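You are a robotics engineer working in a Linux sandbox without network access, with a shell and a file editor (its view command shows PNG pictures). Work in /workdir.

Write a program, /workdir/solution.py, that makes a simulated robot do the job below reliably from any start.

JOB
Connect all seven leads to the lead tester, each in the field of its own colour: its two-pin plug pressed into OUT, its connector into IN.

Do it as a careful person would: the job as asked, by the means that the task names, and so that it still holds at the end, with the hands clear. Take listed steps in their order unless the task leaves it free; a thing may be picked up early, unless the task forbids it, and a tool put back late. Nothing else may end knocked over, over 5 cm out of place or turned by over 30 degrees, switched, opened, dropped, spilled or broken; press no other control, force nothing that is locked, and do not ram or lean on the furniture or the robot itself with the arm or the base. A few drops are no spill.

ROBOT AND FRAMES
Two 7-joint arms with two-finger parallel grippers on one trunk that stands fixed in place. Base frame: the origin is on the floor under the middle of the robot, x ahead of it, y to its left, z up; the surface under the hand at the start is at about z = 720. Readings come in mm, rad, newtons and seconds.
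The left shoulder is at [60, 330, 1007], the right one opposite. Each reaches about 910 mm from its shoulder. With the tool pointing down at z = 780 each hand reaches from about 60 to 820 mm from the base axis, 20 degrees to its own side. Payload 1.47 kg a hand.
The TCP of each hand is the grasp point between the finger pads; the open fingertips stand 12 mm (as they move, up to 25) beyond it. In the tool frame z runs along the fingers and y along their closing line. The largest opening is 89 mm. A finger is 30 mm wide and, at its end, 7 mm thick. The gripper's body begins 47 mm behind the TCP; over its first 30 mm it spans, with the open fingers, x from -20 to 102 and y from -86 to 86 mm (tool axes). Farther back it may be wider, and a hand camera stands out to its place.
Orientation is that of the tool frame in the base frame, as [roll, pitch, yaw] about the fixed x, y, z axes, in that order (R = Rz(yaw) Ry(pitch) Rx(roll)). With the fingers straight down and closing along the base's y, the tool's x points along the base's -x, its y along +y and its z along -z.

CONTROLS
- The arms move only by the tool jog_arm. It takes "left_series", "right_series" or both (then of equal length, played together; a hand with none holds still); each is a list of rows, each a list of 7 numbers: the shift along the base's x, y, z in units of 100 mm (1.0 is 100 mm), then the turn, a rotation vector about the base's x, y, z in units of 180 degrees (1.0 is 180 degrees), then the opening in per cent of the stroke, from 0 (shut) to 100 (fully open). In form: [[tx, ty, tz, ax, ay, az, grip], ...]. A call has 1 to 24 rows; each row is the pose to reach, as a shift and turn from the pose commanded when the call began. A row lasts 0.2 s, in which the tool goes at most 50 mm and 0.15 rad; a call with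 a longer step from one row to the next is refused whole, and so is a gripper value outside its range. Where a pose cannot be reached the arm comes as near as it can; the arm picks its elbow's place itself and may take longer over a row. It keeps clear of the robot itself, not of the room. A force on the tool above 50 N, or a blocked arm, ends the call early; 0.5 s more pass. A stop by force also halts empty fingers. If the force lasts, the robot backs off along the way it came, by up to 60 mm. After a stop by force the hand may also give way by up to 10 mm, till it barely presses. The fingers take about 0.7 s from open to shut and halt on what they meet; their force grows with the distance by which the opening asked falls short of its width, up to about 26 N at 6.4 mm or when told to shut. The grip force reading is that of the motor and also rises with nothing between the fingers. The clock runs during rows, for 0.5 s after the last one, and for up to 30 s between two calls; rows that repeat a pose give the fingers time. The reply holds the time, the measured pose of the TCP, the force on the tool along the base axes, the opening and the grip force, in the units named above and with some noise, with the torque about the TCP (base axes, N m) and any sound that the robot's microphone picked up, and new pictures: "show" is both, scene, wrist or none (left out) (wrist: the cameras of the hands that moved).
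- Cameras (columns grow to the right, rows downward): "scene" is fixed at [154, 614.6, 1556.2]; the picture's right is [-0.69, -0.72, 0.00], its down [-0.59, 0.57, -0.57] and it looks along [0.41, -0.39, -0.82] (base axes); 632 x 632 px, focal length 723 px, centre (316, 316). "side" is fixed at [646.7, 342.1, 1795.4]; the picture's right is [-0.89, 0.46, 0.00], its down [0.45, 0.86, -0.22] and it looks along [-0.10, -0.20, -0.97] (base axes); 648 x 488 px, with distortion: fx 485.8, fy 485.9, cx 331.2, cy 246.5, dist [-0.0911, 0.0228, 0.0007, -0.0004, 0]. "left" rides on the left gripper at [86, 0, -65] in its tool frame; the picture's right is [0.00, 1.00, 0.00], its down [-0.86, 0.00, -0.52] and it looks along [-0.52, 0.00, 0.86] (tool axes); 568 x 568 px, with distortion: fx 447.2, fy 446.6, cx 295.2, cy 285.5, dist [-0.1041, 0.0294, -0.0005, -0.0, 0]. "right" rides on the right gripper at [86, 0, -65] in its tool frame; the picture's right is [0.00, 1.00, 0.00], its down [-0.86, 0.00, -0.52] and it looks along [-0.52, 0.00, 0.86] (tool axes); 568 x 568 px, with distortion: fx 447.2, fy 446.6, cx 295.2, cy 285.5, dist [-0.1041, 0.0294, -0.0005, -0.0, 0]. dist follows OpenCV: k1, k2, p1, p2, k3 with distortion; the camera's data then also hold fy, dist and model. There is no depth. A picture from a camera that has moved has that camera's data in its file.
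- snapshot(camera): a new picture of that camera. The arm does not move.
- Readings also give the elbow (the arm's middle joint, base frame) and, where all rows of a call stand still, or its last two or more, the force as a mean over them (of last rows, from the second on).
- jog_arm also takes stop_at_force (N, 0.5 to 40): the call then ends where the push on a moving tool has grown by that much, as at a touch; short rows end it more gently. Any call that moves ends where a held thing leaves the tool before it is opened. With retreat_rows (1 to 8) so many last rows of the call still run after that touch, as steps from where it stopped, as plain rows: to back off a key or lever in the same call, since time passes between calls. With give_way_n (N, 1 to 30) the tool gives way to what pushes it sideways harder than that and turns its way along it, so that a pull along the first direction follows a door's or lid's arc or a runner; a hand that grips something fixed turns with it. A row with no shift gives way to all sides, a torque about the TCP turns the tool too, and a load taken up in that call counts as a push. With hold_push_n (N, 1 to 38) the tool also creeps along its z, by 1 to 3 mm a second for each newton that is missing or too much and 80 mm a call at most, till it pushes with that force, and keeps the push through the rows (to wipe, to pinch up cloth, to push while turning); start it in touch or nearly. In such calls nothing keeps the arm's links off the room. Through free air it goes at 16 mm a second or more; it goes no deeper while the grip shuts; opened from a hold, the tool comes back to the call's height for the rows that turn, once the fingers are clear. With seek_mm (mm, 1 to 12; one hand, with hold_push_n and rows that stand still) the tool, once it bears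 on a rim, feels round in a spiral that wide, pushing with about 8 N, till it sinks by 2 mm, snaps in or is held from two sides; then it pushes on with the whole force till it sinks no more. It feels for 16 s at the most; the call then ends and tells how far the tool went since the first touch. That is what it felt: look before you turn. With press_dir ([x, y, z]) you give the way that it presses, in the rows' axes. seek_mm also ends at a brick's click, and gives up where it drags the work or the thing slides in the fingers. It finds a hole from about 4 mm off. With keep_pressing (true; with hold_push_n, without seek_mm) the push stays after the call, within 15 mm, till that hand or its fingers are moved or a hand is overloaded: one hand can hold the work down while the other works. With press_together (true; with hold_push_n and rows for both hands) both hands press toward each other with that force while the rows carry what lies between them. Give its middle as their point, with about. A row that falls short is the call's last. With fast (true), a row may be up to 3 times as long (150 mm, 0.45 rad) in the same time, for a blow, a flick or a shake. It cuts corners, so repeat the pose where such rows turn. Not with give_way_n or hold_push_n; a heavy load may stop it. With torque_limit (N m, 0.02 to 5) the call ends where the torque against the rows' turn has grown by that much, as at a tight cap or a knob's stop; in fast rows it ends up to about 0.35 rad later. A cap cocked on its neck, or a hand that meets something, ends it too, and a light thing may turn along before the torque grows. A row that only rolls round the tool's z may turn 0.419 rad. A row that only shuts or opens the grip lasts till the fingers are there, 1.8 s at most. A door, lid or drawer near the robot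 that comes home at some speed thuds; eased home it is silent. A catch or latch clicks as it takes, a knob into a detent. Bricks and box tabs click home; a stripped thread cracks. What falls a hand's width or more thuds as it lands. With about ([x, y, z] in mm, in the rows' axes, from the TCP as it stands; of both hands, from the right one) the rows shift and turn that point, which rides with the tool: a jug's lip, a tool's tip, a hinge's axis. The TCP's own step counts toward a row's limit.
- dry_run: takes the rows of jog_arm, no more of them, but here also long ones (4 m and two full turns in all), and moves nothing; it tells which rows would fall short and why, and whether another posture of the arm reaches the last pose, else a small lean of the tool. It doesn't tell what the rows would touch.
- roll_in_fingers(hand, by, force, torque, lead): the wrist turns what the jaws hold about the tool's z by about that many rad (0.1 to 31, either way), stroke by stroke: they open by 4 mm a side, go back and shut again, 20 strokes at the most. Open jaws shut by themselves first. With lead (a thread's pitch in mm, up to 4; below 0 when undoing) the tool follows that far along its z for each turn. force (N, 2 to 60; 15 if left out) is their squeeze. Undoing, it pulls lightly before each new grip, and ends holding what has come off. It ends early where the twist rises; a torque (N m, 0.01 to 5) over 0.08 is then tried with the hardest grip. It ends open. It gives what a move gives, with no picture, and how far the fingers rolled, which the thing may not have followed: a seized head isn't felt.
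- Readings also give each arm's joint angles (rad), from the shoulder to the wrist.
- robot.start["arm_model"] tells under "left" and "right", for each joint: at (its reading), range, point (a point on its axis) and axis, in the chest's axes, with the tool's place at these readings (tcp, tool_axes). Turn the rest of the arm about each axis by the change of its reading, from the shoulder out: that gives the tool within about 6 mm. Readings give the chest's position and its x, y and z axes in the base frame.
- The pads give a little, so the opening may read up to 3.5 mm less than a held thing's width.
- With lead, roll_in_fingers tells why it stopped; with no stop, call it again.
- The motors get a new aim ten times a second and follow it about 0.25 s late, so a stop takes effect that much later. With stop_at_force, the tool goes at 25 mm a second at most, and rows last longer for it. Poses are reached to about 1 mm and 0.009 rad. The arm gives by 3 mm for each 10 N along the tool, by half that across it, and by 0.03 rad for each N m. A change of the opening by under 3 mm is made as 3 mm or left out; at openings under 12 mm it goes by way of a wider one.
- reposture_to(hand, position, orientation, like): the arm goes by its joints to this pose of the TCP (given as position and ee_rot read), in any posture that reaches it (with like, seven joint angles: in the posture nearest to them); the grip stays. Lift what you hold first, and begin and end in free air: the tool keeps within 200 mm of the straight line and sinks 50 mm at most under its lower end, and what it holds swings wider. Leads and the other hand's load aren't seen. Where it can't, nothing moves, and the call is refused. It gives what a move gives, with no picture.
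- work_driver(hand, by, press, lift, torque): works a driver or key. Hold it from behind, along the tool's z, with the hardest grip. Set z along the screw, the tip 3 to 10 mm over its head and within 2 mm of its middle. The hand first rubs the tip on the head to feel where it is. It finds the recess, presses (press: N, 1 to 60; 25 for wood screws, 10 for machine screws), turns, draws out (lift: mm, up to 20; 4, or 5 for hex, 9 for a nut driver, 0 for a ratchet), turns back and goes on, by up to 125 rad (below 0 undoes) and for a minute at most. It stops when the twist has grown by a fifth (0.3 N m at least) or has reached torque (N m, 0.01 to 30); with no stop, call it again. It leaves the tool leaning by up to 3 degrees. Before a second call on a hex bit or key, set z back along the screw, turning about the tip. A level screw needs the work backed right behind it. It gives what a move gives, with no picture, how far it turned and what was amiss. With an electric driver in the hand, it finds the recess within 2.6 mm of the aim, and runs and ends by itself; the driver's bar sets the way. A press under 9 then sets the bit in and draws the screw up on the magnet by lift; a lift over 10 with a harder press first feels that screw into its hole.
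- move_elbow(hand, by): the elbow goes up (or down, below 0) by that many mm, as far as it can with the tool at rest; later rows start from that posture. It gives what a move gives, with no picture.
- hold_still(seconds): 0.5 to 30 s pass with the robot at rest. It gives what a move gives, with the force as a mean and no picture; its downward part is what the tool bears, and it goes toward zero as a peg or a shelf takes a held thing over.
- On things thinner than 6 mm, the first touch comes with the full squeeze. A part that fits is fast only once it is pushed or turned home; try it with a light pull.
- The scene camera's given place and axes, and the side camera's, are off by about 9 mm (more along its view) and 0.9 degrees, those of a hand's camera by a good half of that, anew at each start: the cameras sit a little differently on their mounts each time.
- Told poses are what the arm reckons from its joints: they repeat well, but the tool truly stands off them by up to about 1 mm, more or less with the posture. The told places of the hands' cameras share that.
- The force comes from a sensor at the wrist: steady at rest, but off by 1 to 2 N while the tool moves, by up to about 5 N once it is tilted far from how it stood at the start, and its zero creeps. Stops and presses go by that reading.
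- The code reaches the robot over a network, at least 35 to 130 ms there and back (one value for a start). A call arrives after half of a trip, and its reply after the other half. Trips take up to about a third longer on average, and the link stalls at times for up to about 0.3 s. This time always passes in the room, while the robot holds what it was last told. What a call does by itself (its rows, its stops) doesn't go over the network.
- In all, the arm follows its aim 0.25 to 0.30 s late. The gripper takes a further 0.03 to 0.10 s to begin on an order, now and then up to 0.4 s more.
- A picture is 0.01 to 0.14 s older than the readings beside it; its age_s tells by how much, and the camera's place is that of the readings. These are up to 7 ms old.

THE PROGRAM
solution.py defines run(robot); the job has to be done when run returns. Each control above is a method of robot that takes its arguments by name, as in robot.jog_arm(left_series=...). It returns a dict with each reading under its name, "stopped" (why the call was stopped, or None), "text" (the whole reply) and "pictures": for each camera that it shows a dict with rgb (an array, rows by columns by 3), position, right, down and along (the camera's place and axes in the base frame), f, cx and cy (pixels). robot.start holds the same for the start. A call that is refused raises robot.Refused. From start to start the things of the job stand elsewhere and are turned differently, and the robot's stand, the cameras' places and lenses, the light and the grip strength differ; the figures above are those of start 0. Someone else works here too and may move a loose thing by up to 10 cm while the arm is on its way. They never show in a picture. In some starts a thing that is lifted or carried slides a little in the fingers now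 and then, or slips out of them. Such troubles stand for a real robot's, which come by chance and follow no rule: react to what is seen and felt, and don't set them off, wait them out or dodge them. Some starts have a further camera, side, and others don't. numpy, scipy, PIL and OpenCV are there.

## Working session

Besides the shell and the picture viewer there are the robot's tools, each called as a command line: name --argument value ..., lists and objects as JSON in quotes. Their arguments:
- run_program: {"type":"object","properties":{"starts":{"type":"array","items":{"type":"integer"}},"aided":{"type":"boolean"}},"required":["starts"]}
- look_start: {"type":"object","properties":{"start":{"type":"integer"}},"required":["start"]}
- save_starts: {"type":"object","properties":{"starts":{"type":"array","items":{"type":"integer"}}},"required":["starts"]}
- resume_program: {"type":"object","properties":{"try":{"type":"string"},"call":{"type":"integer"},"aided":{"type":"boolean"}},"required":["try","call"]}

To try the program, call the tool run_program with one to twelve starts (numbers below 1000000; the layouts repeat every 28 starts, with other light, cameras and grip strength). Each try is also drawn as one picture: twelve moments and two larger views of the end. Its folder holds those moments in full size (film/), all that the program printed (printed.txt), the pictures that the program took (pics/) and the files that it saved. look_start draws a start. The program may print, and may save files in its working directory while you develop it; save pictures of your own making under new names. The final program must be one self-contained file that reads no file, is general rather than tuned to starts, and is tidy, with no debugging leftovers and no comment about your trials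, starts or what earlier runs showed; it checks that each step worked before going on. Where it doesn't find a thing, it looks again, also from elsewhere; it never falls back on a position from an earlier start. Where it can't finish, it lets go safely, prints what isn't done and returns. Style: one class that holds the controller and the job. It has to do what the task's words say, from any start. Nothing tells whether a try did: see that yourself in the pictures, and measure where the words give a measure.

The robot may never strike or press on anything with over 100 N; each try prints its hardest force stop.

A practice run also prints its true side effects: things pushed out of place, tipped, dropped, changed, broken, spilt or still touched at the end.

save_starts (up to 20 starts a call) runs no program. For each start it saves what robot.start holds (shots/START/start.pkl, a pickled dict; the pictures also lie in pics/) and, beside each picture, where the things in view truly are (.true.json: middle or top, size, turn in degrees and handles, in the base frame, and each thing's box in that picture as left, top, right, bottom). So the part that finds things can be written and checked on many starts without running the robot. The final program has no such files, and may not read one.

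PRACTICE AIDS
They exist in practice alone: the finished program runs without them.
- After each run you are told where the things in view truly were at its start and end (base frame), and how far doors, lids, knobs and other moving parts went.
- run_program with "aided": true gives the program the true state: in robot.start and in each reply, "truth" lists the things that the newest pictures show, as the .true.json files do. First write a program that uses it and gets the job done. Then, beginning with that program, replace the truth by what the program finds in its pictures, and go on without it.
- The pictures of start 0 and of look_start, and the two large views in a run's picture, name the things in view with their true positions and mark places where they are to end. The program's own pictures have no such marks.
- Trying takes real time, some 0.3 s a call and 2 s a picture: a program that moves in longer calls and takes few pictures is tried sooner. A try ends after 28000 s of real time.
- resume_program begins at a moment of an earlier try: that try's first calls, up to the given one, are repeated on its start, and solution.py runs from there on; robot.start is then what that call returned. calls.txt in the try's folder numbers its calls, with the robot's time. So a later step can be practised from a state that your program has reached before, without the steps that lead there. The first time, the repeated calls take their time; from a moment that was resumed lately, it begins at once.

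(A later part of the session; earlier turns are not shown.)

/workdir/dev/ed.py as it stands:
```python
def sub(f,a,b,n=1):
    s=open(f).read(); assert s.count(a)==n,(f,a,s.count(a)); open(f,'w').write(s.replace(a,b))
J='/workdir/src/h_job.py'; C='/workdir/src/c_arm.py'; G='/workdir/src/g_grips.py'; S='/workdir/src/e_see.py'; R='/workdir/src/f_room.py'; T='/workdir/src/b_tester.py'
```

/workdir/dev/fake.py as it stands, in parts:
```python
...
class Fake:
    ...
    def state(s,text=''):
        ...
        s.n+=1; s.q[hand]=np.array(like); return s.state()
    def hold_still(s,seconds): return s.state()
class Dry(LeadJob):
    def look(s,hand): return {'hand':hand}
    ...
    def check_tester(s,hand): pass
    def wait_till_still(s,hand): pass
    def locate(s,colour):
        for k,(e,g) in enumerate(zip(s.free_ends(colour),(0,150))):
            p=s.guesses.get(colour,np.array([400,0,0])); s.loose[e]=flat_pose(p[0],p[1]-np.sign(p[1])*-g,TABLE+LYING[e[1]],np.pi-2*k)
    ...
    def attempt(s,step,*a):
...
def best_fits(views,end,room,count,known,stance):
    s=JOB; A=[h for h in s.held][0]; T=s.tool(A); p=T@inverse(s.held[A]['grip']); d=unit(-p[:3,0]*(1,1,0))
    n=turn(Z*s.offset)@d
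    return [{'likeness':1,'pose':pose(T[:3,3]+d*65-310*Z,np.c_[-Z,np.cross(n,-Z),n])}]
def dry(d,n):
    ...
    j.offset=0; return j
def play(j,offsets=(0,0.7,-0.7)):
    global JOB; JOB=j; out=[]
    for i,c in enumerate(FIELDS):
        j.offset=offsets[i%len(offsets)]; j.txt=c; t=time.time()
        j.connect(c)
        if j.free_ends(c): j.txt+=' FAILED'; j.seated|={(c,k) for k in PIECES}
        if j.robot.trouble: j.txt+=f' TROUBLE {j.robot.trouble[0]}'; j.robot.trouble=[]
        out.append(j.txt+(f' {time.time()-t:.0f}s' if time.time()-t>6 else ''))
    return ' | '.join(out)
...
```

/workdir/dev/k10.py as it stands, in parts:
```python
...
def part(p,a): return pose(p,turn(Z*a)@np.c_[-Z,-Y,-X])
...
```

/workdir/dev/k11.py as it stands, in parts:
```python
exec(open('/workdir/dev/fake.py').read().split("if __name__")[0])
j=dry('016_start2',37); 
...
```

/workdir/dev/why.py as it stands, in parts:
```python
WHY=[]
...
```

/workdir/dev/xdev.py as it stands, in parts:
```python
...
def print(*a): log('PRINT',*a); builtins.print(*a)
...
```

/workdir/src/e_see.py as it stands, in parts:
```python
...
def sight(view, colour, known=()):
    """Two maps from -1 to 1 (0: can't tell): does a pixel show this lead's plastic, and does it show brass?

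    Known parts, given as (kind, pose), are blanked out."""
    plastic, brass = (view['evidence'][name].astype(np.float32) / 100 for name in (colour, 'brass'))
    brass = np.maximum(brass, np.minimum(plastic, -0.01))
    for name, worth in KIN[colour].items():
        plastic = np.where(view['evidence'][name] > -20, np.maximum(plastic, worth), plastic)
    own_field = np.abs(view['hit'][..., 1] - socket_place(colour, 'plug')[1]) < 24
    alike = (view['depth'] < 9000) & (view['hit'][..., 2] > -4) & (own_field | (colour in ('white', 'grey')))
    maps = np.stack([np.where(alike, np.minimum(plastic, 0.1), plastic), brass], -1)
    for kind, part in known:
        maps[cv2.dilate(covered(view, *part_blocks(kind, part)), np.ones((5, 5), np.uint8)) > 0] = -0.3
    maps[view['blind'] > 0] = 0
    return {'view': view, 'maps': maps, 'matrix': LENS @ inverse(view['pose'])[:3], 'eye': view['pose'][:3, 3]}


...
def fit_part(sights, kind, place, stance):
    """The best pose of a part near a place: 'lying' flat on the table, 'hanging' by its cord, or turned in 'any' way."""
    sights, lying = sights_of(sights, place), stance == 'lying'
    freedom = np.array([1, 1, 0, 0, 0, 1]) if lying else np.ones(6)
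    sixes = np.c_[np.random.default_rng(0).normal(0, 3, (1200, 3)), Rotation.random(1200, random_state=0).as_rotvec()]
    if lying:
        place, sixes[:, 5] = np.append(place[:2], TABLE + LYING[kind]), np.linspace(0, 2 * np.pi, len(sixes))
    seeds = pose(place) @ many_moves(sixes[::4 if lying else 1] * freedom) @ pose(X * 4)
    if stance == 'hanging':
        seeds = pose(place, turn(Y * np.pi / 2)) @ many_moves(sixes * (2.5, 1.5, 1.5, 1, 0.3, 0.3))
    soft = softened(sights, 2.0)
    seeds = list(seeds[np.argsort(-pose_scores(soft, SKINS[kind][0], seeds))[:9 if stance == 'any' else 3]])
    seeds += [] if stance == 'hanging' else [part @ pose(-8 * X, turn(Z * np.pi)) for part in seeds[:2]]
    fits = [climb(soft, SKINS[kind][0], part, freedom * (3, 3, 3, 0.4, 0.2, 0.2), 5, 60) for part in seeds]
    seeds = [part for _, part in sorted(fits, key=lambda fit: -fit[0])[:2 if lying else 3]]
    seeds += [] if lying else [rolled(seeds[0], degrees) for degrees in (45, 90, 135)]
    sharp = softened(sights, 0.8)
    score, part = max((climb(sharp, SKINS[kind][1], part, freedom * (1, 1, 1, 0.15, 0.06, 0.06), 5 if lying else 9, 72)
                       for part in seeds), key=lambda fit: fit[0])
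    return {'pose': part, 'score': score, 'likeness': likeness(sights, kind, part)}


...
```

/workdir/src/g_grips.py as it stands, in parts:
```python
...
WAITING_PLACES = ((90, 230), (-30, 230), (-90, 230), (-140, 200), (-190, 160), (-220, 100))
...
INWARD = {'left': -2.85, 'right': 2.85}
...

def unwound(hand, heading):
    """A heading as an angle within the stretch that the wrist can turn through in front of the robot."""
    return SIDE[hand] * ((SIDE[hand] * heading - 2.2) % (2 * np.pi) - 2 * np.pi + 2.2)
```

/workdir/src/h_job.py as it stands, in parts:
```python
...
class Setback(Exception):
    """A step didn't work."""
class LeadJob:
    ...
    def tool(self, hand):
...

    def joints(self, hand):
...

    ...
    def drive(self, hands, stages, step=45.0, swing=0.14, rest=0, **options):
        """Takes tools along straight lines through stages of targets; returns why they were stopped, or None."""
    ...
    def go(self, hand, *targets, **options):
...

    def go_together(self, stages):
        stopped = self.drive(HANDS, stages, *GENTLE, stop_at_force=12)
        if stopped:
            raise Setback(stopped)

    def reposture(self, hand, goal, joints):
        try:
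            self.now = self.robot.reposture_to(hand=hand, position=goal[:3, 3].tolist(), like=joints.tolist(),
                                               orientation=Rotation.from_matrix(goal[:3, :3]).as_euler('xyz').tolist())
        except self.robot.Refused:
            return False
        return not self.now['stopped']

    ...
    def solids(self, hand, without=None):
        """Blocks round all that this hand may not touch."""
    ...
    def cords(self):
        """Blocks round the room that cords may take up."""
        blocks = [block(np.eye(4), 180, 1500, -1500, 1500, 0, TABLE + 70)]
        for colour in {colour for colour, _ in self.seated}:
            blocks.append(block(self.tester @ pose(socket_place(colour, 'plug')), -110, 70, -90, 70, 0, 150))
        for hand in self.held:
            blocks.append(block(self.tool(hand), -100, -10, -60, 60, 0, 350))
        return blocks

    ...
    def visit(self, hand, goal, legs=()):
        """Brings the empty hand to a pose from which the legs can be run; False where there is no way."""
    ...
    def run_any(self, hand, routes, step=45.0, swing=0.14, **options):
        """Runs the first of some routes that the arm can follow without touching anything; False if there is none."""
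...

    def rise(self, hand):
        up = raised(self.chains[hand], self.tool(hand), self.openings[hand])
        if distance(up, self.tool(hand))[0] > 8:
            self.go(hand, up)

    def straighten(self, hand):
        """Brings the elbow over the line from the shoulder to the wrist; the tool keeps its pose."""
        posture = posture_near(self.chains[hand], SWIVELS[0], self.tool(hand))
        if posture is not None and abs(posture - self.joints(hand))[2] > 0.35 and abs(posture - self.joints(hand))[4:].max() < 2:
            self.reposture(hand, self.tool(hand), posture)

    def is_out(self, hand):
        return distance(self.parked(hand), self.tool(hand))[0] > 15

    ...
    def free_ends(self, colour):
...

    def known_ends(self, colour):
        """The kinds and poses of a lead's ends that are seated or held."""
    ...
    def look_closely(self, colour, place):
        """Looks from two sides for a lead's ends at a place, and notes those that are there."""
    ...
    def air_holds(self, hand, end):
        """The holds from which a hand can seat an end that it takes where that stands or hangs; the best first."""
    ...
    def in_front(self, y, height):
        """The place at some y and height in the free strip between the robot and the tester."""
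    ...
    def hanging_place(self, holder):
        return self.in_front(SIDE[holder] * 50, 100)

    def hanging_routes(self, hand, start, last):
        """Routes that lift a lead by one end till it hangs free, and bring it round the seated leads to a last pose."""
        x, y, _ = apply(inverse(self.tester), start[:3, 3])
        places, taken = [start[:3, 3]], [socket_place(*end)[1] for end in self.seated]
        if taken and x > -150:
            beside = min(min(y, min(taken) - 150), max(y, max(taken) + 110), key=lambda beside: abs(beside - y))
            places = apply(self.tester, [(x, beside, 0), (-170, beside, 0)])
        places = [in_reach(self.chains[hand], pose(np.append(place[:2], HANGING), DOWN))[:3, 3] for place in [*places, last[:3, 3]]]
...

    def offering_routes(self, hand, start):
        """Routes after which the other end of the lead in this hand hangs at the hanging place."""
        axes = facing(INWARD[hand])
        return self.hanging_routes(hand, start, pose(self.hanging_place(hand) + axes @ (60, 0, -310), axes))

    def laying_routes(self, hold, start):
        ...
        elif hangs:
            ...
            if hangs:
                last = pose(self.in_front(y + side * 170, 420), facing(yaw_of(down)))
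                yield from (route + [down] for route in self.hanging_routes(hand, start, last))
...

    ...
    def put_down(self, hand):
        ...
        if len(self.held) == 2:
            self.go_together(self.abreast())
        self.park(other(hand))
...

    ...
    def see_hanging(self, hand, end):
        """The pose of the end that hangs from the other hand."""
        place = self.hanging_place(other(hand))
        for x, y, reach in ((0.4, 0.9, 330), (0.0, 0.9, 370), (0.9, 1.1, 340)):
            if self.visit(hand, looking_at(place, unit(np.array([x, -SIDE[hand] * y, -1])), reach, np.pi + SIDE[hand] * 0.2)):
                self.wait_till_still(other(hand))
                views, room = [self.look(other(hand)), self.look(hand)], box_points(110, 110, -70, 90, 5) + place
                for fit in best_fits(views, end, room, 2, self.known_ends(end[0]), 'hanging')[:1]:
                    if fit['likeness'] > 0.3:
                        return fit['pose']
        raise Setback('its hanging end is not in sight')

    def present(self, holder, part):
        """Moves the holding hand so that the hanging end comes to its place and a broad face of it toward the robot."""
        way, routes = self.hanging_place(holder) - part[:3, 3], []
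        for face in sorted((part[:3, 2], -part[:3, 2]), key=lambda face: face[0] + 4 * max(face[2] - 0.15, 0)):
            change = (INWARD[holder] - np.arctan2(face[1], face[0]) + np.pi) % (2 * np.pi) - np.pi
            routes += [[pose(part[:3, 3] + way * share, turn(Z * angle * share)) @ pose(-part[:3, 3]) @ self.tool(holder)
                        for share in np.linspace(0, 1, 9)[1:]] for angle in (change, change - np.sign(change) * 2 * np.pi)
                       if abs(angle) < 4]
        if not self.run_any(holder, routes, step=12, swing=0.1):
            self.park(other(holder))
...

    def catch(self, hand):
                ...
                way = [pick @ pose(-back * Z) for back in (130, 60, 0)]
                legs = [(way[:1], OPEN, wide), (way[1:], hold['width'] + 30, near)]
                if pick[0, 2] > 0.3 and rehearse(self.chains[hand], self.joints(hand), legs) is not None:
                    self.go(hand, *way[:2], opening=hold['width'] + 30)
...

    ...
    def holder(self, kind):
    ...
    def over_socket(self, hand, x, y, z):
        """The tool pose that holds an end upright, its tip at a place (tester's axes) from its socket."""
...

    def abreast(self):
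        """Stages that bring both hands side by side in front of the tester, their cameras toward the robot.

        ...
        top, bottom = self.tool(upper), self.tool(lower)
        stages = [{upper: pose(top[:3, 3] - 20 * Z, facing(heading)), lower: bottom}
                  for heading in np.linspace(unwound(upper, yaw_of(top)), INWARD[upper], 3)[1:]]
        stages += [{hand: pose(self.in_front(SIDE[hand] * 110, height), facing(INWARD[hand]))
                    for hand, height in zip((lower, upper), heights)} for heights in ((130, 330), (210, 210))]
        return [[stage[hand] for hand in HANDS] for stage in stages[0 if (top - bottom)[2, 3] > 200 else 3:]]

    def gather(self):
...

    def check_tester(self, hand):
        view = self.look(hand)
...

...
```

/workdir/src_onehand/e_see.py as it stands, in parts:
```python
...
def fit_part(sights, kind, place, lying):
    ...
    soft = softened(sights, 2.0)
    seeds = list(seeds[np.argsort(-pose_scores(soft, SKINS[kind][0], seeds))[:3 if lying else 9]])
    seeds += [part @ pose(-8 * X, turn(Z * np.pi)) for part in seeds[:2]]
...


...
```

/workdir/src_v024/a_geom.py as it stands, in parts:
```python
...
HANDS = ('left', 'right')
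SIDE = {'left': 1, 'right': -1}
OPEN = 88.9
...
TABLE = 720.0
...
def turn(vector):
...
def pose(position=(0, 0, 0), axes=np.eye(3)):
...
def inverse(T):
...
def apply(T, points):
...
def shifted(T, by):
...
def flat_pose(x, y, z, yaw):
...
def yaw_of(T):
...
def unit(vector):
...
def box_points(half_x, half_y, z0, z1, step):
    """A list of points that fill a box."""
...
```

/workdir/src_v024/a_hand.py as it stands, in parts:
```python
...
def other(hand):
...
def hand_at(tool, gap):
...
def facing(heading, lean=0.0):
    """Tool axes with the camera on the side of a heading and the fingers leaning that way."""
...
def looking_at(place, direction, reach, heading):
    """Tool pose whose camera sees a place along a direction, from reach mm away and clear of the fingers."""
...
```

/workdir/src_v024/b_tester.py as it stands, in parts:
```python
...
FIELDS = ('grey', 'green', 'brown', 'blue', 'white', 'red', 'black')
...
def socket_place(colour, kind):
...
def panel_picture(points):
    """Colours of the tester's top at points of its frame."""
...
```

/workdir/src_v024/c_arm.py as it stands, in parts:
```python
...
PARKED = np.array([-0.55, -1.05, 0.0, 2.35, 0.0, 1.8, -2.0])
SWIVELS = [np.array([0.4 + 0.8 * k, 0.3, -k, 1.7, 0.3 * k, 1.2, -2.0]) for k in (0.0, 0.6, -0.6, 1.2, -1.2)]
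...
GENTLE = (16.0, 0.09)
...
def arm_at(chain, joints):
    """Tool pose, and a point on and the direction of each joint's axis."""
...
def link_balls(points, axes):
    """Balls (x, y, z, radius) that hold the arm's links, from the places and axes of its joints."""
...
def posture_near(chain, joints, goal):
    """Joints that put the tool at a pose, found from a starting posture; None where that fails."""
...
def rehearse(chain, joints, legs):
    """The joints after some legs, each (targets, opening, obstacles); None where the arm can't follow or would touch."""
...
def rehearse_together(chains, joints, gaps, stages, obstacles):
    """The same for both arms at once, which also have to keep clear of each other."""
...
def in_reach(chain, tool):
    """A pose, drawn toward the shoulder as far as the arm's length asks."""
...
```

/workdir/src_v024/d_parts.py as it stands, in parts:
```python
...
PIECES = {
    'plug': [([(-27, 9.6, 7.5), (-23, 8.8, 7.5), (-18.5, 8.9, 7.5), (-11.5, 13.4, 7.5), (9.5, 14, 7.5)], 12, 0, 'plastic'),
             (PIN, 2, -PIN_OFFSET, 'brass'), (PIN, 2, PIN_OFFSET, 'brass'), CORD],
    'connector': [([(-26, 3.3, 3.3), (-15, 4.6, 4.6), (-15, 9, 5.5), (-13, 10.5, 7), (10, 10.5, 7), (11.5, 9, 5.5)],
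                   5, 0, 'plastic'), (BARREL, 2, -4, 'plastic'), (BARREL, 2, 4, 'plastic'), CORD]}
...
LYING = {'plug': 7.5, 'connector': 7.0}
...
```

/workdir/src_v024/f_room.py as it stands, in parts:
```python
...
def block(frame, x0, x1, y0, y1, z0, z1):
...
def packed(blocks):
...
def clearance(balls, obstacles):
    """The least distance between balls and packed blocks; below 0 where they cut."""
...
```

```bash
cd /workdir; python3 - <<'E'
exec(open('dev/ed.py').read())
sub(S,"[:9 if stance == 'any' else 3]","[:3 if lying else 9]")
s=open('dev/fake.py').read()
s=s.replace("""    def locate(s,colour):
""","""    def look_closely(s,colour,place): s.loose[s.last[0]]=s.last[1]
    def set_down(s,hand):
        h=s.held[hand]; p=s.tool(hand)@inverse(h['grip']); s.last=(h['end'],flat_pose(p[0,3],p[1,3],TABLE+LYING[h['end'][1]],yaw_of(p))); s.txt+=f" lay{p[:2,3].round().astype(int)}{np.degrees(yaw_of(p)):.0f}"; LeadJob.set_down(s,hand)
    def present(s,*a): s.txt+=' p'; LeadJob.present(s,*a)
    def locate(s,colour):
        s.txt+=' loc'
""")
open('dev/fake.py','w').write(s)
E
V=2 timeout 550 python3 dev/fake.py 2>&1 | cut -c1-500 | head -60
```

```text
016_start0 grey Lp~ lay[416  21]-80 Lp p p p [its hanging end cannot be got at]
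     leg1.11 reach [ 369. -154. 1054.] q=[0.19, -0.58, -0.03, 2.45, 0.65, 1.23, -3.02] err=0.0
     leg0.2 reach [365. -61. 977.] q=[0.24, -0.55, 0.37, 2.65, 0.82, 0.68, 3.01] err=0.1
 downL lay[419  -2]-80 Lp p p p [its hanging end cannot be got at]
     leg1.11 reach [ 369. -154. 1054.] q=[0.19, -0.58, -0.03, 2.45, 0.65, 1.23, -3.02] err=0.0
     leg0.2 reach [365. -61. 977.] q=[0.24, -0.55, 0.37, 2.65, 0.82, 0.68, 3.01] err=0.1
 downL lay[419  -2]-80 loc Rc p p p [its hanging end cannot be got at]
     leg1.11 reach [ 383.  154. 1054.] q=[0.18, -0.53, -0.03, 2.41, 0.66, 1.22, -3.03] err=0.0
     leg0.2 reach [384.  61. 979.] q=[0.34, -0.46, 0.24, 2.59, 0.72, 0.66, 3.05] err=0.0
 downR lay[393 159]100 Rc p p p [its hanging end cannot be got at]
     leg1.11 reach [ 383.  154. 1054.] q=[0.18, -0.53, -0.03, 2.41, 0.66, 1.22, -3.03] err=0.0
     leg0.2 reach [384.  61. 979.] q=[0.34, -0.46, 0.24, 2.59, 0.72, 0.66, 3.05] err=0.0
 downR lay[393 159]100 FAILED 18s | green Lp Rc [the hands cannot bring it to its field]
     leg0.0 reach [413.  -3. 841.] q=[0.49, 0.13, 0.25, 2.35, 3.05, 0.12, 0.23] err=0.0
     leg0.0 reach [413.  -3. 841.] q=[0.49, 0.13, 0.25, 2.35, 3.05, 0.12, 0.23] err=0.0
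 downL lay[405  88]-80 downR lay[ 424 -108]163 loc Rc p p p [its hanging end cannot be got at]
     leg1.11 reach [ 383.  154. 1054.] q=[0.18, -0.53, -0.03, 2.41, 0.66, 1.22, -3.03] err=0.0
     leg0.0 reach [405.  88. 996.] q=[0.32, -0.35, 0.04, 2.44, 0.75, 0.94, 3.05] err=0.0
 downR lay[393 159]100 loc Rc p p p [its hanging end cannot be got at]
     leg1.11 reach [ 383.  154. 1054.] q=[0.18, -0.53, -0.03, 2.41, 0.66, 1.22, -3.03] err=0.0
     leg0.0 reach [405.  88. 996.] q=[0.32, -0.35, 0.04, 2.44, 0.75, 0.94, 3.05] err=0.0
 downR lay[393 159]100 loc Lc~ lay[396 141]100 loc Rc p p p [its hanging end cannot be got at]
     leg1.11 reach [ 383.  154. 1054.] q=[0.18, -0.53, -0.03, 2.41, 0.66, 1.22, -3.03] err=0.0
     leg0.0 reach [405.  88. 996.] q=[0.32, -0.35, 0.04, 2.44, 0.75, 0.94, 3.05] err=0.0
 downR lay[393 159]100 FAILED 12s | brown Lp~ lay[426 -43]-80 Lp p p p [its hanging end cannot be got at]
     leg1.11 reach [ 369. -154. 1054.] q=[0.19, -0.58, -0.03, 2.45, 0.65, 1.23, -3.02] err=0.0
     leg0.0 reach [388. -90. 996.] q=[0.34, -0.41, 0.03, 2.49, 0.75, 0.95, 3.05] err=0.0
 downL lay[429 -62]-80 Lp p p p [its hanging end cannot be got at]
     leg1.11 reach [ 369. -154. 1054.] q=[0.19, -0.58, -0.03, 2.45, 0.65, 1.23, -3.02] err=0.0
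     leg0.0 reach [388. -90. 996.] q=[0.34, -0.41, 0.03, 2.49, 0.75, 0.95, 3.05] err=0.0
 downL lay[429 -62]-80 loc Rc p p p [its hanging end cannot be got at]
     leg1.11 reach [ 383.  154. 1054.] q=[0.18, -0.53, -0.03, 2.41, 0.66, 1.22, -3.03] err=0.0
     leg1.0 touch [390.  14. 912.] block12 at [ 343.  -25. 1245.] half [84. 69. 75.] ball257/259 [ 259.   83. 1127.   52.] by -0.2
 downR lay[393 159]100 loc Lc~ lay[396 142]100 loc Lc~ lay[396 141]100 loc Lc~ lay[396 141]100 loc Rc p p p [its hanging end cannot be got at]
     leg1.11 reach [ 383.  154. 1054.] q=[0.18, -0.53, -0.03, 2.41, 0.66, 1.22, -3.03] err=0.0
     leg1.0 touch [390.  14. 912.] block12 at [ 343.  -25. 1245.] half [84. 69. 75.] ball257/259 [ 259.   83. 1127.   52.] by -0.2
 downR lay[393 159]100 FAILED 17s | blue Lp p p p [its hanging end cannot be got at]
     leg1.11 reach [ 369. -154. 1054.] q=[0.19, -0.58, -0.03, 2.45, 0.65, 1.23, -3.02] err=0.0
     leg0.2 reach [365. -61. 977.] q=[0.24, -0.55, 0.37, 2.65, 0.82, 0.68, 3.01] err=0.1
 downL lay[429 -62]-80 loc Rc~ lay[396 141]100 loc Lc~ lay[393 159]100 loc Rc p p p [its hanging end cannot be got at]
     leg1.11 reach [ 383.  154. 1054.] q=[0.18, -0.53, -0.03, 2.41, 0.66, 1.22, -3.03] err=0.0
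     leg0.2 reach [384.  61. 979.] q=[0.34, -0.46, 0.24, 2.59, 0.72, 0.66, 3.05] err=0.0
 downR lay[393 159]100 loc Lc~ lay[393 159]100 loc Lp~ lay[429 -60]-80 loc Rc~ lay[396 141]100 loc Lp~ lay[428 -55]-80 loc Rc p p p [its hanging end cannot be got at]
     leg1.11 reach [ 383.  154. 1054.] q=[0.18, -0.53, -0.03, 2.41, 0.66, 1.22, -3.03] err=0.0
     leg0.2 reach [384.  61. 979.] q=[0.34, -0.46, 0.24, 2.59, 0.72, 0.66, 3.05] err=0.0
 downR lay[393 159]100 loc Lc~ lay[393 154]100 loc Lc~ lay[393 154]100 loc Lc~ lay[396 137]100 loc Lc~ lay[393 154]100 loc Lc~ lay[396 137]100 loc Lc~ lay[393 154]100 loc Lc~ lay[393 154]100 loc Lc~ lay[396 137]100 loc Lc~ lay[393 154]100 loc Lc~ lay[396 137]100 loc Lc~ lay[396 137]100 loc Lc~ lay[396 141]100 loc Rc p p p [its hanging end cannot be got at]
     leg1.11 reach [ 383.  154. 1054.] q=[0.18, -0.53, -0.03, 2.41, 0.66, 1.22, -3.03] err=0.0
     leg0.2 reach [384.  61. 979.] q=[0.34, -0.46, 0.24, 2.59, 0.72, 0.66, 3.05] err=0.0
 downR lay[393 159]100 FAILED 62s | white Rc p p p [its hanging end cannot be got at]
     leg1.11 reach [ 383.  154. 1054.] q=[0.18, -0.53, -0.03, 2.41, 0.66, 1.22, -3.03] err=0.0
     leg0.0 reach [405.  88. 996.] q=[0.32, -0.35, 0.04, 2.44, 0.75, 0.94, 3.05] err=0.0
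 downR lay[393 159]100 loc Rc~ lay[393 154]100 loc Lc~ lay[393 159]100 loc Rc p p p [its hanging end cannot be got at]
     leg1.11 reach [ 383.  154. 1054.] q=[0.18, -0.53, -0.03, 2.41, 0.66, 1.22, -3.03] err=0.0
     leg0.0 reach [405.  88. 996.] q=[0.32, -0.35, 0.04, 2.44, 0.75, 0.94, 3.05] err=0.0
 downR lay[393 159]100 loc Lc~ lay[396 141]100 loc Lp~ lay[428 -55]-80 loc Rp~ lay[426 -43]-80 loc Rc~ lay[396 141]100 loc Lc~ lay[393 159]100 loc Lc~ lay[393 154]100 loc Lp~ lay[429 -60]-80 loc Rp~ lay[426 -43]-80 loc Rc~ lay[396 141]100 loc Lc~ lay[396 141]100 loc Lc~ lay[396 141]100 loc Lc~ lay[396 137]100 loc Lc~ lay[393 154]100 loc Lc~ lay[393 154]100 loc Lc~ lay[396 137]100 loc Lc~ lay[393 154]100 loc Lc~ lay[393 154]100 loc Lc~ lay[396 137]100 loc Lc~ lay[393 154]100 loc Lc~ lay[396 137]1
     leg1.11 reach [ 383.  154. 1054.] q=[0.18, -0.53, -0.03, 2.41, 0.66, 1.22, -3.03] err=0.0
     leg0.0 reach [405.  88. 996.] q=[0.32, -0.35, 0.04, 2.44, 0.75, 0.94, 3.05] err=0.0
 downR lay[393 159]100 FAILED 96s | red Lp p p p [its hanging end cannot be got at]
     leg1.11 reach [ 369. -154. 1054.] q=[0.19, -0.58, -0.03, 2.45, 0.65, 1.23, -3.02] err=0.0
     leg0.0 reach [388. -90. 996.] q=[0.34, -0.41, 0.03, 2.49, 0.75, 0.95, 3.05] err=0.0
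```

```bash
cd /workdir; cat > dev/k12.py <<'E'
exec(open('/workdir/dev/fake.py').read().split("if __name__")[0])
np.set_printoptions(precision=2)
for d,n in (('016_start1',37),('016_start3',37)):
  j=dry(d,n); A,B='left','right'
  hp=j.hanging_place(A); ax=facing(INWARD[A]); st=pose(hp+ax@(60,0,-310),ax)
  j.robot.q[A]=posture_near(j.chains[A],SWIVELS[0],st); j.now=j.robot.state(); j.held={A:j.air_holds(A,('blue','plug'))[0]}
  print(hp,j.robot.q[A])
  sol=packed(j.solids(B)); cord=packed([block(pose(hp),-25,25,-45,45,0,330)])
  for x,y,reach in ((0.4,0.9,330),(0,0.9,370),(0.7,0.9,330),(0.4,1.3,330)):
    for hd in (0.2,0.6,1.0,1.4):
        g=looking_at(hp,unit(np.array([x,-SIDE[B]*y,-1])),reach,np.pi+SIDE[B]*hd)
        q=posture_near(j.chains[B],SWIVELS[0],g)
        if q is None: print((x,y,reach),hd,'none'); continue
        balls=np.vstack([hand_at(g,OPEN),link_balls(*arm_at(j.chains[B],q)[1:])]); out=''
        for off in (-50,-35,-20,0,20,35,50,65):
            nn=turn(Z*np.radians(off))@-X; part=pose(hp,np.c_[-Z,np.cross(nn,-Z),nn]); pick=part@j.air_holds(B,('blue','connector'))[0]['grip']
            wide,near=(packed(j.solids(B)+[block(pose(apply(part,-45*X)),-a,a,-b,b,0,260)]) for a,b in ((30,50),(5,5)))
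            way=[pick@pose(-b*Z) for b in (130,60,0)]; WHY.clear()
            r=rehearse(j.chains[B],q,[(way[:1],OPEN,wide),(way[1:],51,near),([pose(j.in_front(SIDE[B]*110,130),facing(INWARD[B]))],21,packed(j.solids(B)))])
            out+=' '+('ok   ' if r is not None else WHY[0][3]+WHY[0].split()[1][:4])
        print((x,y,reach),hd,'q567',q[4:],'clear %.0f cord %.0f'%(clearance(balls,sol),clearance(balls,cord)),out)
E
python3 dev/k12.py
```

```text
[387.82  50.   820.  ] [ 0.6  -0.24  0.2   1.82  0.05  1.56 -2.06]
(0.4, 0.9, 330) 0.2 q567 [0.77 1.11 2.94] clear 68 cord 67  0jump 0jump 0jump 0reac 0reac 0reac 1jump 1touc
(0.4, 0.9, 330) 0.6 none
(0.4, 0.9, 330) 1.0 q567 [ 1.06  1.12 -2.96] clear 123 cord 107  0touc 0touc 0touc 0touc 1touc 0reac 0reac 0reac
(0.4, 0.9, 330) 1.4 q567 [ 1.21  1.04 -2.68] clear 125 cord 127  0touc 0touc 0touc 0touc 1touc 0reac 0reac 0reac
(0, 0.9, 370) 0.2 q567 [0.72 1.58 2.96] clear 107 cord 101  0reac 0reac 0reac 0reac 0reac 0reac 0reac 1touc
(0, 0.9, 370) 0.6 none
(0, 0.9, 370) 1.0 q567 [ 0.94  1.52 -2.77] clear 154 cord 141  0touc 0touc 0touc 0touc 1touc 0reac 0reac 0jump
(0, 0.9, 370) 1.4 q567 [ 1.04  1.42 -2.42] clear 156 cord 160  0touc 0touc 0touc 0touc 1touc 0reac 0reac 0reac
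(0.7, 0.9, 330) 0.2 none
(0.7, 0.9, 330) 0.6 none
(0.7, 0.9, 330) 1.0 q567 [ 1.06  0.82 -2.92] clear 118 cord 102  0touc 0touc 0touc 0touc 1touc 0reac 0reac 0reac
(0.7, 0.9, 330) 1.4 none
(0.4, 1.3, 330) 0.2 q567 [0.9  1.22 2.6 ] clear 120 cord 101  0jump 0reac 0reac 0reac 0reac 1reac 0reac 1touc
(0.4, 1.3, 330) 0.6 q567 [1.02 1.3  2.78] clear 154 cord 120  0reac 0reac 0jump 0reac 0reac 2touc 1jump 1touc
(0.4, 1.3, 330) 1.0 q567 [1.14 1.34 2.99] clear 160 cord 137  0reac 0reac 0reac 0reac 0reac 2touc 1jump 2touc
(0.4, 1.3, 330) 1.4 none
[430.  50. 820.] [ 0.57 -0.14  0.17  1.72  0.02  1.56 -2.11]
(0.4, 0.9, 330) 0.2 q567 [0.78 1.14 2.9 ] clear 68 cord 67  0reac 0reac 0reac 0reac 0reac 2touc 0reac 2touc
(0.4, 0.9, 330) 0.6 none
(0.4, 0.9, 330) 1.0 none
(0.4, 0.9, 330) 1.4 q567 [ 1.26  1.07 -2.75] clear 125 cord 127  0touc 0touc 0touc 0touc 1touc 0reac 0reac 0jump
(0, 0.9, 370) 0.2 q567 [0.71 1.6  2.97] clear 108 cord 101  0reac 0reac 0reac 0reac 0reac 2touc 0jump 2touc
(0, 0.9, 370) 0.6 none
(0, 0.9, 370) 1.0 q567 [ 0.96  1.54 -2.76] clear 154 cord 141  0touc 0touc 0touc 0touc 1touc 0reac 0reac 0reac
(0, 0.9, 370) 1.4 q567 [ 1.07  1.43 -2.42] clear 156 cord 160  0touc 0touc 0touc 0touc 1touc 0reac 0reac 0reac
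(0.7, 0.9, 330) 0.2 none
(0.7, 0.9, 330) 0.6 none
(0.7, 0.9, 330) 1.0 none
(0.7, 0.9, 330) 1.4 q567 [ 1.38  0.79 -2.87] clear 122 cord 121  0touc 0touc 0touc 0touc 1touc 0reac 0reac 0reac
(0.4, 1.3, 330) 0.2 q567 [0.92 1.25 2.57] clear 120 cord 101  0reac 0reac 0jump 0reac 0reac 2touc 1touc 2touc
(0.4, 1.3, 330) 0.6 q567 [1.04 1.33 2.77] clear 154 cord 120  0reac 0jump 0reac 0reac 0reac 2touc 1touc 2touc
(0.4, 1.3, 330) 1.0 q567 [1.17 1.36 2.99] clear 162 cord 137  0reac 0reac 0reac 0reac 0reac 2touc 1touc 2touc
(0.4, 1.3, 330) 1.4 none
```

```bash
cd /workdir; python3 - <<'E'
exec(open('dev/ed.py').read())
sub(J,"return self.in_front(SIDE[holder] * 50, 100)","return self.in_front(SIDE[holder] * 60, 85)")
sub(J,"""        axes = facing(INWARD[hand])
        return self.hanging_routes(hand, start, pose(self.hanging_place(hand) + axes @ (60, 0, -310), axes))
""","""        return self.hanging_routes(hand, start, pose(self.hanging_place(hand) + (55, 0, 310), facing(0)))
""")
sub(J,"""        place = self.hanging_place(other(hand))
        for x, y, reach in ((0.4, 0.9, 330), (0.0, 0.9, 370), (0.9, 1.1, 340)):
            if self.visit(hand, looking_at(place, unit(np.array([x, -SIDE[hand] * y, -1])), reach, np.pi + SIDE[hand] * 0.2)):
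                self.wait_till_still(other(hand))
                views, room = [self.look(other(hand)), self.look(hand)], box_points(110, 110, -70, 90, 5) + place
                for fit in best_fits(views, end, room, 2, self.known_ends(end[0]), 'hanging')[:1]:
                    if fit['likeness'] > 0.3:
                        return fit['pose']
""","""        holder, place = other(hand), self.hanging_place(other(hand))
        for shift in (0 * X, (-30, -SIDE[holder] * 50, -10), (0, SIDE[holder] * 100, 0)):
            self.run_any(holder, [[shifted(self.tool(holder), shift)]] if any(shift) else [], step=12)
            if any(self.visit(hand, looking_at(place, unit(np.array([slope, 0, -1])), reach, np.pi + SIDE[hand] * 0.4))
                   for slope, reach in ((0.9, 300), (1.2, 320), (1.7, 320), (2.4, 300))):
                self.wait_till_still(holder)
                views, room = [self.look(holder), self.look(hand)], box_points(110, 130, -70, 90, 5) + place
                for fit in best_fits(views, end, room, 2, self.known_ends(end[0]), 'hanging')[:1]:
                    if fit['likeness'] > 0.3:
                        return fit['pose']
""")
sub(J,"""        way, routes = self.hanging_place(holder) - part[:3, 3], []
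        for face in sorted((part[:3, 2], -part[:3, 2]), key=lambda face: face[0] + 4 * max(face[2] - 0.15, 0)):
            change = (INWARD[holder] - np.arctan2(face[1], face[0]) + np.pi) % (2 * np.pi) - np.pi
            routes += [[pose(part[:3, 3] + way * share, turn(Z * angle * share)) @ pose(-part[:3, 3]) @ self.tool(holder)
                        for share in np.linspace(0, 1, 9)[1:]] for angle in (change, change - np.sign(change) * 2 * np.pi)
                       if abs(angle) < 4]
""","""        way, routes = self.hanging_place(holder) - part[:3, 3], []
        for face in sorted((part[:3, 2], -part[:3, 2]), key=lambda face: face[0] + 4 * max(face[2] - 0.15, 0)):
            change = (SIDE[holder] * 0.2 - np.arctan2(-face[1], -face[0]) + np.pi) % (2 * np.pi) - np.pi
            routes += [orbit(self.tool(holder), part[:3, 3], angle, way)
                       for angle in (change, change - np.sign(change) * 2 * np.pi) if abs(angle) < 4]
""")
sub(J,"""                legs = [(way[:1], OPEN, wide), (way[1:], hold['width'] + 30, near)]
""","""                legs = [(way[:1], OPEN, wide), (way[1:], hold['width'] + 30, near),
                        ([self.beside(hand, 130)], hold['width'], packed(self.solids(hand)))]
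""")
sub(J,"""        stages = [{upper: pose(top[:3, 3] - 20 * Z, facing(heading)), lower: bottom}
                  for heading in np.linspace(unwound(upper, yaw_of(top)), INWARD[upper], 3)[1:]]
        stages += [{hand: pose(self.in_front(SIDE[hand] * 110, height), facing(INWARD[hand]))
                    for hand, height in zip((lower, upper), heights)} for heights in ((130, 330), (210, 210))]
        return [[stage[hand] for hand in HANDS] for stage in stages[0 if (top - bottom)[2, 3] > 200 else 3:]]
""","""        angle, pivot = INWARD[upper] - unwound(upper, yaw_of(top)), (3 * bottom + top)[:3, 3] / 4
        stages = [(bottom, tool) for tool in orbit(shifted(top, -12 * Z), pivot, angle, -12 * Z)]
        stages += [(self.beside(lower, 130), self.beside(upper, 330)), (self.beside(lower, 210), self.beside(upper, 210))]
        return [stage[::SIDE[lower]] for stage in stages[0 if (top - bottom)[2, 3] > 200 else -1:]]
""")
sub(J,"""    def hanging_routes(self,""","""    def beside(self, hand, height):
        return pose(self.in_front(SIDE[hand] * 110, height), facing(INWARD[hand]))

    def hanging_routes(self,""")
sub(J,"""        for hand in self.held:
            blocks.append(block(self.tool(hand), -100, -10, -60, 60, 0, 350))
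""","""        for hand in self.held:
            blocks.append(block(self.tool(hand), -80, -10, -60, 60, 0, 350))
""")
sub(G,"def unwound(",'''def orbit(tool, pivot, angle, way):
    """Poses of a tool that swings round the upright line through a pivot, while this shifts along a way."""
    return [pose(pivot + way * share, turn(Z * angle * share)) @ pose(-pivot) @ tool
            for share in np.linspace(0, 1, int(abs(angle) / 0.5) + 2)[1:]]


def unwound(''')
sub(S,"""    own_field = np.abs(view['hit'][..., 1] - socket_place(colour, 'plug')[1]) < 24
    alike = (view['depth'] < 9000) & (view['hit'][..., 2] > -4) & (own_field | (colour in ('white', 'grey')))
""","""    alike = np.abs(view['hit'][..., 1] - socket_place(colour, 'plug')[1]) < 24
    if colour in ('white', 'grey'):
        alike = cv2.dilate((panel_picture(view['hit']).min(-1) > 140).astype(np.uint8), np.ones((5, 5), np.uint8)) > 0
    alike &= (view['depth'] < 9000) & (view['hit'][..., 2] > -4)
""")
s=open('dev/fake.py').read()
s=s.replace("'pose':pose(T[:3,3]+d*65-310*Z","'pose':pose(T[:3,3]+d*60-310*Z").replace("offsets=(0,0.7,-0.7)","offsets=(0,0.7,-0.7,0.3)")
open('dev/fake.py','w').write(s)
E
V=0 timeout 550 python3 dev/fake.py 2>&1 | cut -c1-700 | head -20
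```

```text
(no output)
```

```bash
cd /workdir; cat > dev/k13.py <<'E'
exec(open('/workdir/dev/fake.py').read().split("if __name__")[0])
j=dry(sys.argv[1],int(sys.argv[2])); JOB=j
for i,c in enumerate(FIELDS):
    j.offset=(0,0.7,-0.7,0.3)[i%4]; j.txt=c; t=time.time()
    for _ in range(7):
        if not j.free_ends(c) or not j.attempt(j.advance,c): break
    if j.free_ends(c): j.txt+=' FAILED'; j.seated|={(c,k) for k in PIECES}; j.held={}; j.robot.q={h:PARKED.copy() for h in HANDS}; j.openings={h:OPEN for h in HANDS}; j.now=j.robot.state()
    if j.robot.trouble: j.txt+=f' TROUBLE {j.robot.trouble[0]}'; j.robot.trouble=[]
    print(j.txt,f'{time.time()-t:.0f}s',flush=True)
E
V=3 timeout 200 python3 dev/k13.py 016_start0 36 2>&1 | cut -c1-250 | head -40
```

```text
grey Lp~ lay[416  21]-80 Lp Rc [the hands cannot bring it to its field]
     leg0.0 touch [389.  60. 825.] block25 at [ 374.  -17. 1210.] half [84. 69. 75.] ball237/251 [ 233.  -61. 1128.   55.] by -9.6
     leg0.0 touch [389.  60. 825.] block25 at [ 374.  -17. 1210.] half [84. 69. 75.] ball237/251 [ 233.  -61. 1128.   55.] by -9.6
     leg0.0 touch [389.  60. 825.] block25 at [ 374.  -17. 1210.] half [84. 69. 75.] ball237/251 [ 233.  -61. 1128.   55.] by -9.6
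 FAILED 14s
green Lp Rc [the hands cannot bring it to its field]
     leg0.0 touch [ 418.    2. 1097.] block47 at [ 339.  -46. 1061.] half [47. 47. 47.] ball47/251 [ 383.  -14. 1108.    2.] by -2.3
     leg0.0 touch [ 418.    2. 1097.] block47 at [ 339.  -46. 1061.] half [47. 47. 47.] ball47/251 [ 383.  -14. 1108.    2.] by -2.3
     leg0.0 touch [ 418.    2. 1097.] block47 at [ 339.  -46. 1061.] half [47. 47. 47.] ball47/251 [ 383.  -14. 1108.    2.] by -2.3
 FAILED 3s
brown Lp~ lay[416  17]-80 loc Rc Lp 3s
blue Lp Rc [the hands cannot bring it to its field]
     leg0.0 touch [390.  56. 825.] block25 at [ 391.  -25. 1210.] half [84. 69. 75.] ball237/251 [ 252. -102. 1128.   55.] by -2.0
     leg0.0 touch [390.  56. 825.] block25 at [ 391.  -25. 1210.] half [84. 69. 75.] ball237/251 [ 252. -102. 1128.   55.] by -2.0
     leg0.0 touch [390.  56. 825.] block25 at [ 391.  -25. 1210.] half [84. 69. 75.] ball237/251 [ 252. -102. 1128.   55.] by -2.0
 FAILED 3s
white Rc Lp [the hands cannot bring it to its field]
     leg0.0 touch [410. -60. 826.] block25 at [ 395.   17. 1210.] half [84. 69. 75.] ball237/251 [ 252.   65. 1131.   55.] by -8.6
     leg0.0 touch [410. -60. 826.] block25 at [ 395.   17. 1210.] half [84. 69. 75.] ball237/251 [ 252.   65. 1131.   55.] by -8.6
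     leg0.0 touch [410. -60. 826.] block25 at [ 395.   17. 1210.] half [84. 69. 75.] ball237/251 [ 252.   65. 1131.   55.] by -8.6
 FAILED 3s
red Lp Rc [the hands cannot bring it to its field]
     leg0.0 touch [ 418.    2. 1097.] block47 at [ 339.  -46. 1061.] half [47. 47. 47.] ball47/251 [ 383.  -14. 1108.    2.] by -2.3
     leg0.0 touch [ 418.    2. 1097.] block47 at [ 339.  -46. 1061.] half [47. 47. 47.] ball47/251 [ 383.  -14. 1108.    2.] by -2.3
     leg0.0 touch [ 418.    2. 1097.] block47 at [ 339.  -46. 1061.] half [47. 47. 47.] ball47/251 [ 383.  -14. 1108.    2.] by -2.3
 FAILED 3s
black Rc Lp 2s
```

```bash
cd /workdir; python3 - <<'E'
exec(open('dev/ed.py').read())
sub(J,"""        angle, pivot = INWARD[upper] - unwound(upper, yaw_of(top)), (3 * bottom + top)[:3, 3] / 4
        stages = [(bottom, tool) for tool in orbit(shifted(top, -12 * Z), pivot, angle, -12 * Z)]
""","""        above = shifted(top, np.append((bottom - top)[:2, 3] + (45, SIDE[upper] * 35), 30))
        turning = orbit(above, above[:3, 3], INWARD[upper] - unwound(upper, yaw_of(top)), -15 * Z)
        stages = [(shifted(bottom, 50 * Z), tool) for tool in [above] + turning]
""")
E
for a in "016_start0 36" "016_start1 37"; do (V=1 timeout 250 python3 dev/k13.py $a 2>&1 | cut -c1-250 | head -20 > /tmp/o_${a% *}) & done; wait;  cat /tmp/o_016_start[01]; for a in "016_start2 37" "016_start3 37"; do (V=1 timeout 250 python3 dev/k13.py $a 2>&1 | cut -c1-250 | head -20 > /tmp/o_${a% *}) & done; wait;  cat /tmp/o_016_start[23]
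```

```text
grey Lp~ lay[416  21]-80 Lp Rc [the hands cannot bring it to its field]
     leg0.0 touch [409. -25. 862.] block25 at [ 390.   94. 1205.] half [84. 69. 75.] ball240/251 [ 315.  -18. 1090.   50.] by -2.3
 FAILED 16s
green Lp Rc 2s
brown Lp~ lay[416  17]-80 loc Rc Lp [the hands cannot bring it to its field]
     leg0.0 reach [413. -19. 871.] q=[0.5, 0.06, 0.13, 2.56, -0.76, -0.12, -2.4] err=1.9
 FAILED 6s
blue Lp Rc 2s
white Rc Lp 2s
red Lp Rc 1s
black Rc Lp [the hands cannot bring it to its field]
     leg0.0 reach [413. -19. 871.] q=[0.5, 0.06, 0.13, 2.56, -0.76, -0.12, -2.4] err=1.9
 FAILED 4s
grey Rc~ lay[367 154]102 Rc Lp 37s
green Lp Rc 2s
brown Lp Rc [the hands cannot bring it to its field]
     leg0.0 touch [378.  40. 871.] block26 at [ 380.   98. 1232.] half [84. 69. 75.] ball249/251 [ 293.   71. 1116.   52.] by -10.3
 FAILED 4s
blue Lp Rc 2s
white Rc Lp [the hands cannot bring it to its field]
     leg0.0 touch [448. 193. 831.] block3 at [-110.    0.  900.] half [ 90.  70. 900.] ball245/251 [   1.  103. 1197.   58.] by -18.6
 FAILED 6s
red Lp Rc 1s
black Rp Lc [the hands cannot bring it to its field]
     leg0.0 reach [424. 402. 934.] q=[-0.08, -0.29, -0.11, 2.44, -0.04, 0.99, -3.01] err=0.0
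 FAILED 7s
grey Rc Lp 1s
green Lp Rc 2s
brown Lp~ lay[370  17]-91 Lp Rc [the hands cannot bring it to its field]
     leg0.0 touch [356.  69. 876.] block26 at [ 386.   80. 1249.] half [84. 69. 75.] ball238/251 [ 238.   46. 1143.   55.] by -1.1
 FAILED 4s
blue Lp Rc 2s
white Rc Lp 2s
red Lp~ lay[370  17]-91 loc Rc Lp [the hands cannot bring it to its field]
     leg0.0 touch [356. -39. 872.] block26 at [ 368.  -96. 1238.] half [84. 69. 75.] ball250/251 [ 280.  -64. 1121.   52.] by -8.2
 FAILED 6s
black Rc Lp 2s
grey [the hands cannot get at it]
     leg1.38 reach [ 413.  166. 1147.] q=[0.89, 0.7, 0.21, 0.52, -0.14, 1.92, 2.58] err=6.1
 FAILED 32s
green Lp Rc 1s
brown Lc~ lay[430 142]89 Rc Lp [the hands cannot bring it to its field]
     leg0.0 reach [419. -19. 871.] q=[0.35, 0.08, 0.27, 2.53, -0.82, -0.11, -2.36] err=1.9
 FAILED 4s
blue Lp Rc 2s
white Rc Lp 2s
red Lp~ lay[430  21]-91 Lp Rc 2s
black Rc Lp [the hands cannot bring it to its field]
     leg0.0 reach [419. -19. 871.] q=[0.35, 0.08, 0.27, 2.53, -0.82, -0.11, -2.36] err=1.9
 FAILED 4s
```

```bash
cd /workdir; python3 - <<'E'
exec(open('dev/ed.py').read())
s=open(J).read()
def replace_between(s,a,b,new):
    i=s.index(a); k=s.index(b,i); return s[:i]+new+s[k:]
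s=replace_between(s,"    def go_together(self","    def reposture(self",'')
s=replace_between(s,"    def rise(self","    def rise(self",'''    def run_together(self, stages, unplayed=0):
        """Moves both hands through stages, each a target for each hand, if the arms can; the last ones are only rehearsed."""
        stages = [[stage[hand] for hand in HANDS] for stage in stages]
        if not rehearse_together([self.chains[hand] for hand in HANDS], [self.joints(hand) for hand in HANDS], (28, 28),
                                 stages, self.solids(None)):
            return False
        stopped = self.drive(HANDS, stages[:len(stages) - unplayed], *GENTLE, stop_at_force=12)
        if stopped:
            raise Setback(stopped)
        return True

''')
s=replace_between(s,"    def straighten(self","    def is_out(self",'''    def straighten(self, hand):
        """Raises the elbow over the line from the shoulder to the wrist; the tool keeps its pose."""
        if abs(self.joints(hand)[2]) > 0.35:
            self.now = self.robot.move_elbow(hand=hand, by=300)

''')
s=replace_between(s,"    def abreast(self","    def check_tester(self",'''    def come_abreast(self):
        """Brings both hands side by side in front of the tester, their cameras toward the robot.

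        The upper hand turns first, while the cord hangs straight and cannot wind round its fingers."""
        lower, upper = sorted(HANDS, key=lambda hand: self.tool(hand)[2, 3])
        top, bottom = self.tool(upper), self.tool(lower)
        for lift, x, y in ((0, 45, 35), (50, 45, 35), (0, 80, 50), (50, 80, 50)):
            above = shifted(top, np.append((bottom - top)[:2, 3] + (x, SIDE[upper] * y), lift - x / 3))
            turning = orbit(above, above[:3, 3], INWARD[upper] - unwound(upper, yaw_of(top)), -15 * Z)
            stages = [{lower: shifted(bottom, lift * Z), upper: tool} for tool in [above] + turning]
            stages.append({lower: self.beside(lower, 130), upper: self.beside(upper, 330)})
            if self.run_together(stages * bool((top - bottom)[2, 3] > 200) + [{hand: self.beside(hand, 210) for hand in HANDS}]):
                return
        raise Setback('the hands are in each other\\'s way')

    def gather(self):
        """Brings the plug before its field, and the connector to where it waits."""
        hand, waiting = self.holder('plug'), self.holder('connector')
        end = self.held[hand]['end']
        self.come_abreast()
        for one in HANDS:
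            self.straighten(one)
        for (x, y), (change, lean), z in itertools.product(WAITING_PLACES[end[0] != FIELDS[0]:], ((0, 0), (0.6, 0), (0, -0.35)), (70, 25)):
            wait = pose(apply(self.tester, socket_place(*end) + (x, SIDE[waiting] * y, 160)),
                        facing(INWARD[waiting] + SIDE[waiting] * change, lean))
            way = [self.over_socket(hand, *place) for place in ((-80, 0, z), (-80, 0, 7), (0, 0, 7), (0, 0, -15))]
            if self.run_together([{hand: plug, waiting: wait} for plug in way], unplayed=3):
                self.check_tester(hand)
                return self.go(hand, *way[1:3], step=GENTLE[0])
        raise Setback('the hands cannot bring it to its field')

''')
s=s.replace("self.go_together(self.abreast())","self.come_abreast()")
s=s.replace("if pick[0, 2] > 0.3 and rehearse","if -0.22 < SIDE[holder] * np.arctan2(pick[1, 2], pick[0, 2]) < 0.5 and rehearse")
s=s.replace("last = pose(self.in_front(y + side * 170, 420), facing(yaw_of(down)))","last = in_reach(self.chains[hand], pose(self.in_front(y + side * 170, 420), facing(yaw_of(down))))")
open(J,'w').write(s)
s=open('dev/fake.py').read()
s=s.replace("    def hold_still(s,seconds)","""    def move_elbow(s,hand,by):
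        q=posture_near(s.ch[hand],SWIVELS[0],arm_at(s.ch[hand],s.q[hand])[0])
        if q is not None: s.q[hand]=q
        return s.state()
    def hold_still(s,seconds)""")
open('dev/fake.py','w').write(s)
E
cat > dev/dry.sh <<'E'
for a in "016_start0 36" "016_start1 37"; do (timeout 280 python3 dev/k13.py $a 2>&1 | cut -c1-250 | head -20 > /tmp/o_${a% *}) & done; wait; for a in "016_start2 37" "016_start3 37"; do (timeout 280 python3 dev/k13.py $a 2>&1 | cut -c1-250 | head -20 > /tmp/o_${a% *}) & done; wait;  cat /tmp/o_016_start[0-3] | tr '\n' '|' | sed 's/|grey/\ngrey/g'
E
V=1 sh dev/dry.sh
```

```text
grey Rp~ lay[416  17]-80 Lp Rc 2s|green Lp Rc 2s|brown Lp~ lay[416  17]-80 loc Rc Lp 4s|blue Lp Rc 2s|white Rc Lp 2s|red Lp Rc 2s|black Rc Lp 2s
grey Rp~ lay[386  60]-78 Lp Rc 2s|green Lp Rc 2s|brown Lp p Rc 2s|blue Lp Rc 2s|white Rc Lp 2s|red Lp Rc 1s|black Rp Lc 2s
grey Rc Lp 2s|green Lp Rc 2s|brown Lp~ lay[370  17]-91 Lp p Rc 2s|blue Lp Rc 2s|white Rc Lp 2s|red Lp~ lay[370  17]-91 loc Rc p Lp 4s|black Rc Lp 2s
grey Rp~ lay[430   0]-91 Lp Rc 2s|green Lp Rc 2s|brown Lc~ lay[430 142]89 Rc Lp 2s|blue Lp Rc 2s|white Rc Lp 2s|red Lp~ lay[430  21]-91 Lp Rc 2s|black Rc Lp 2s|
```

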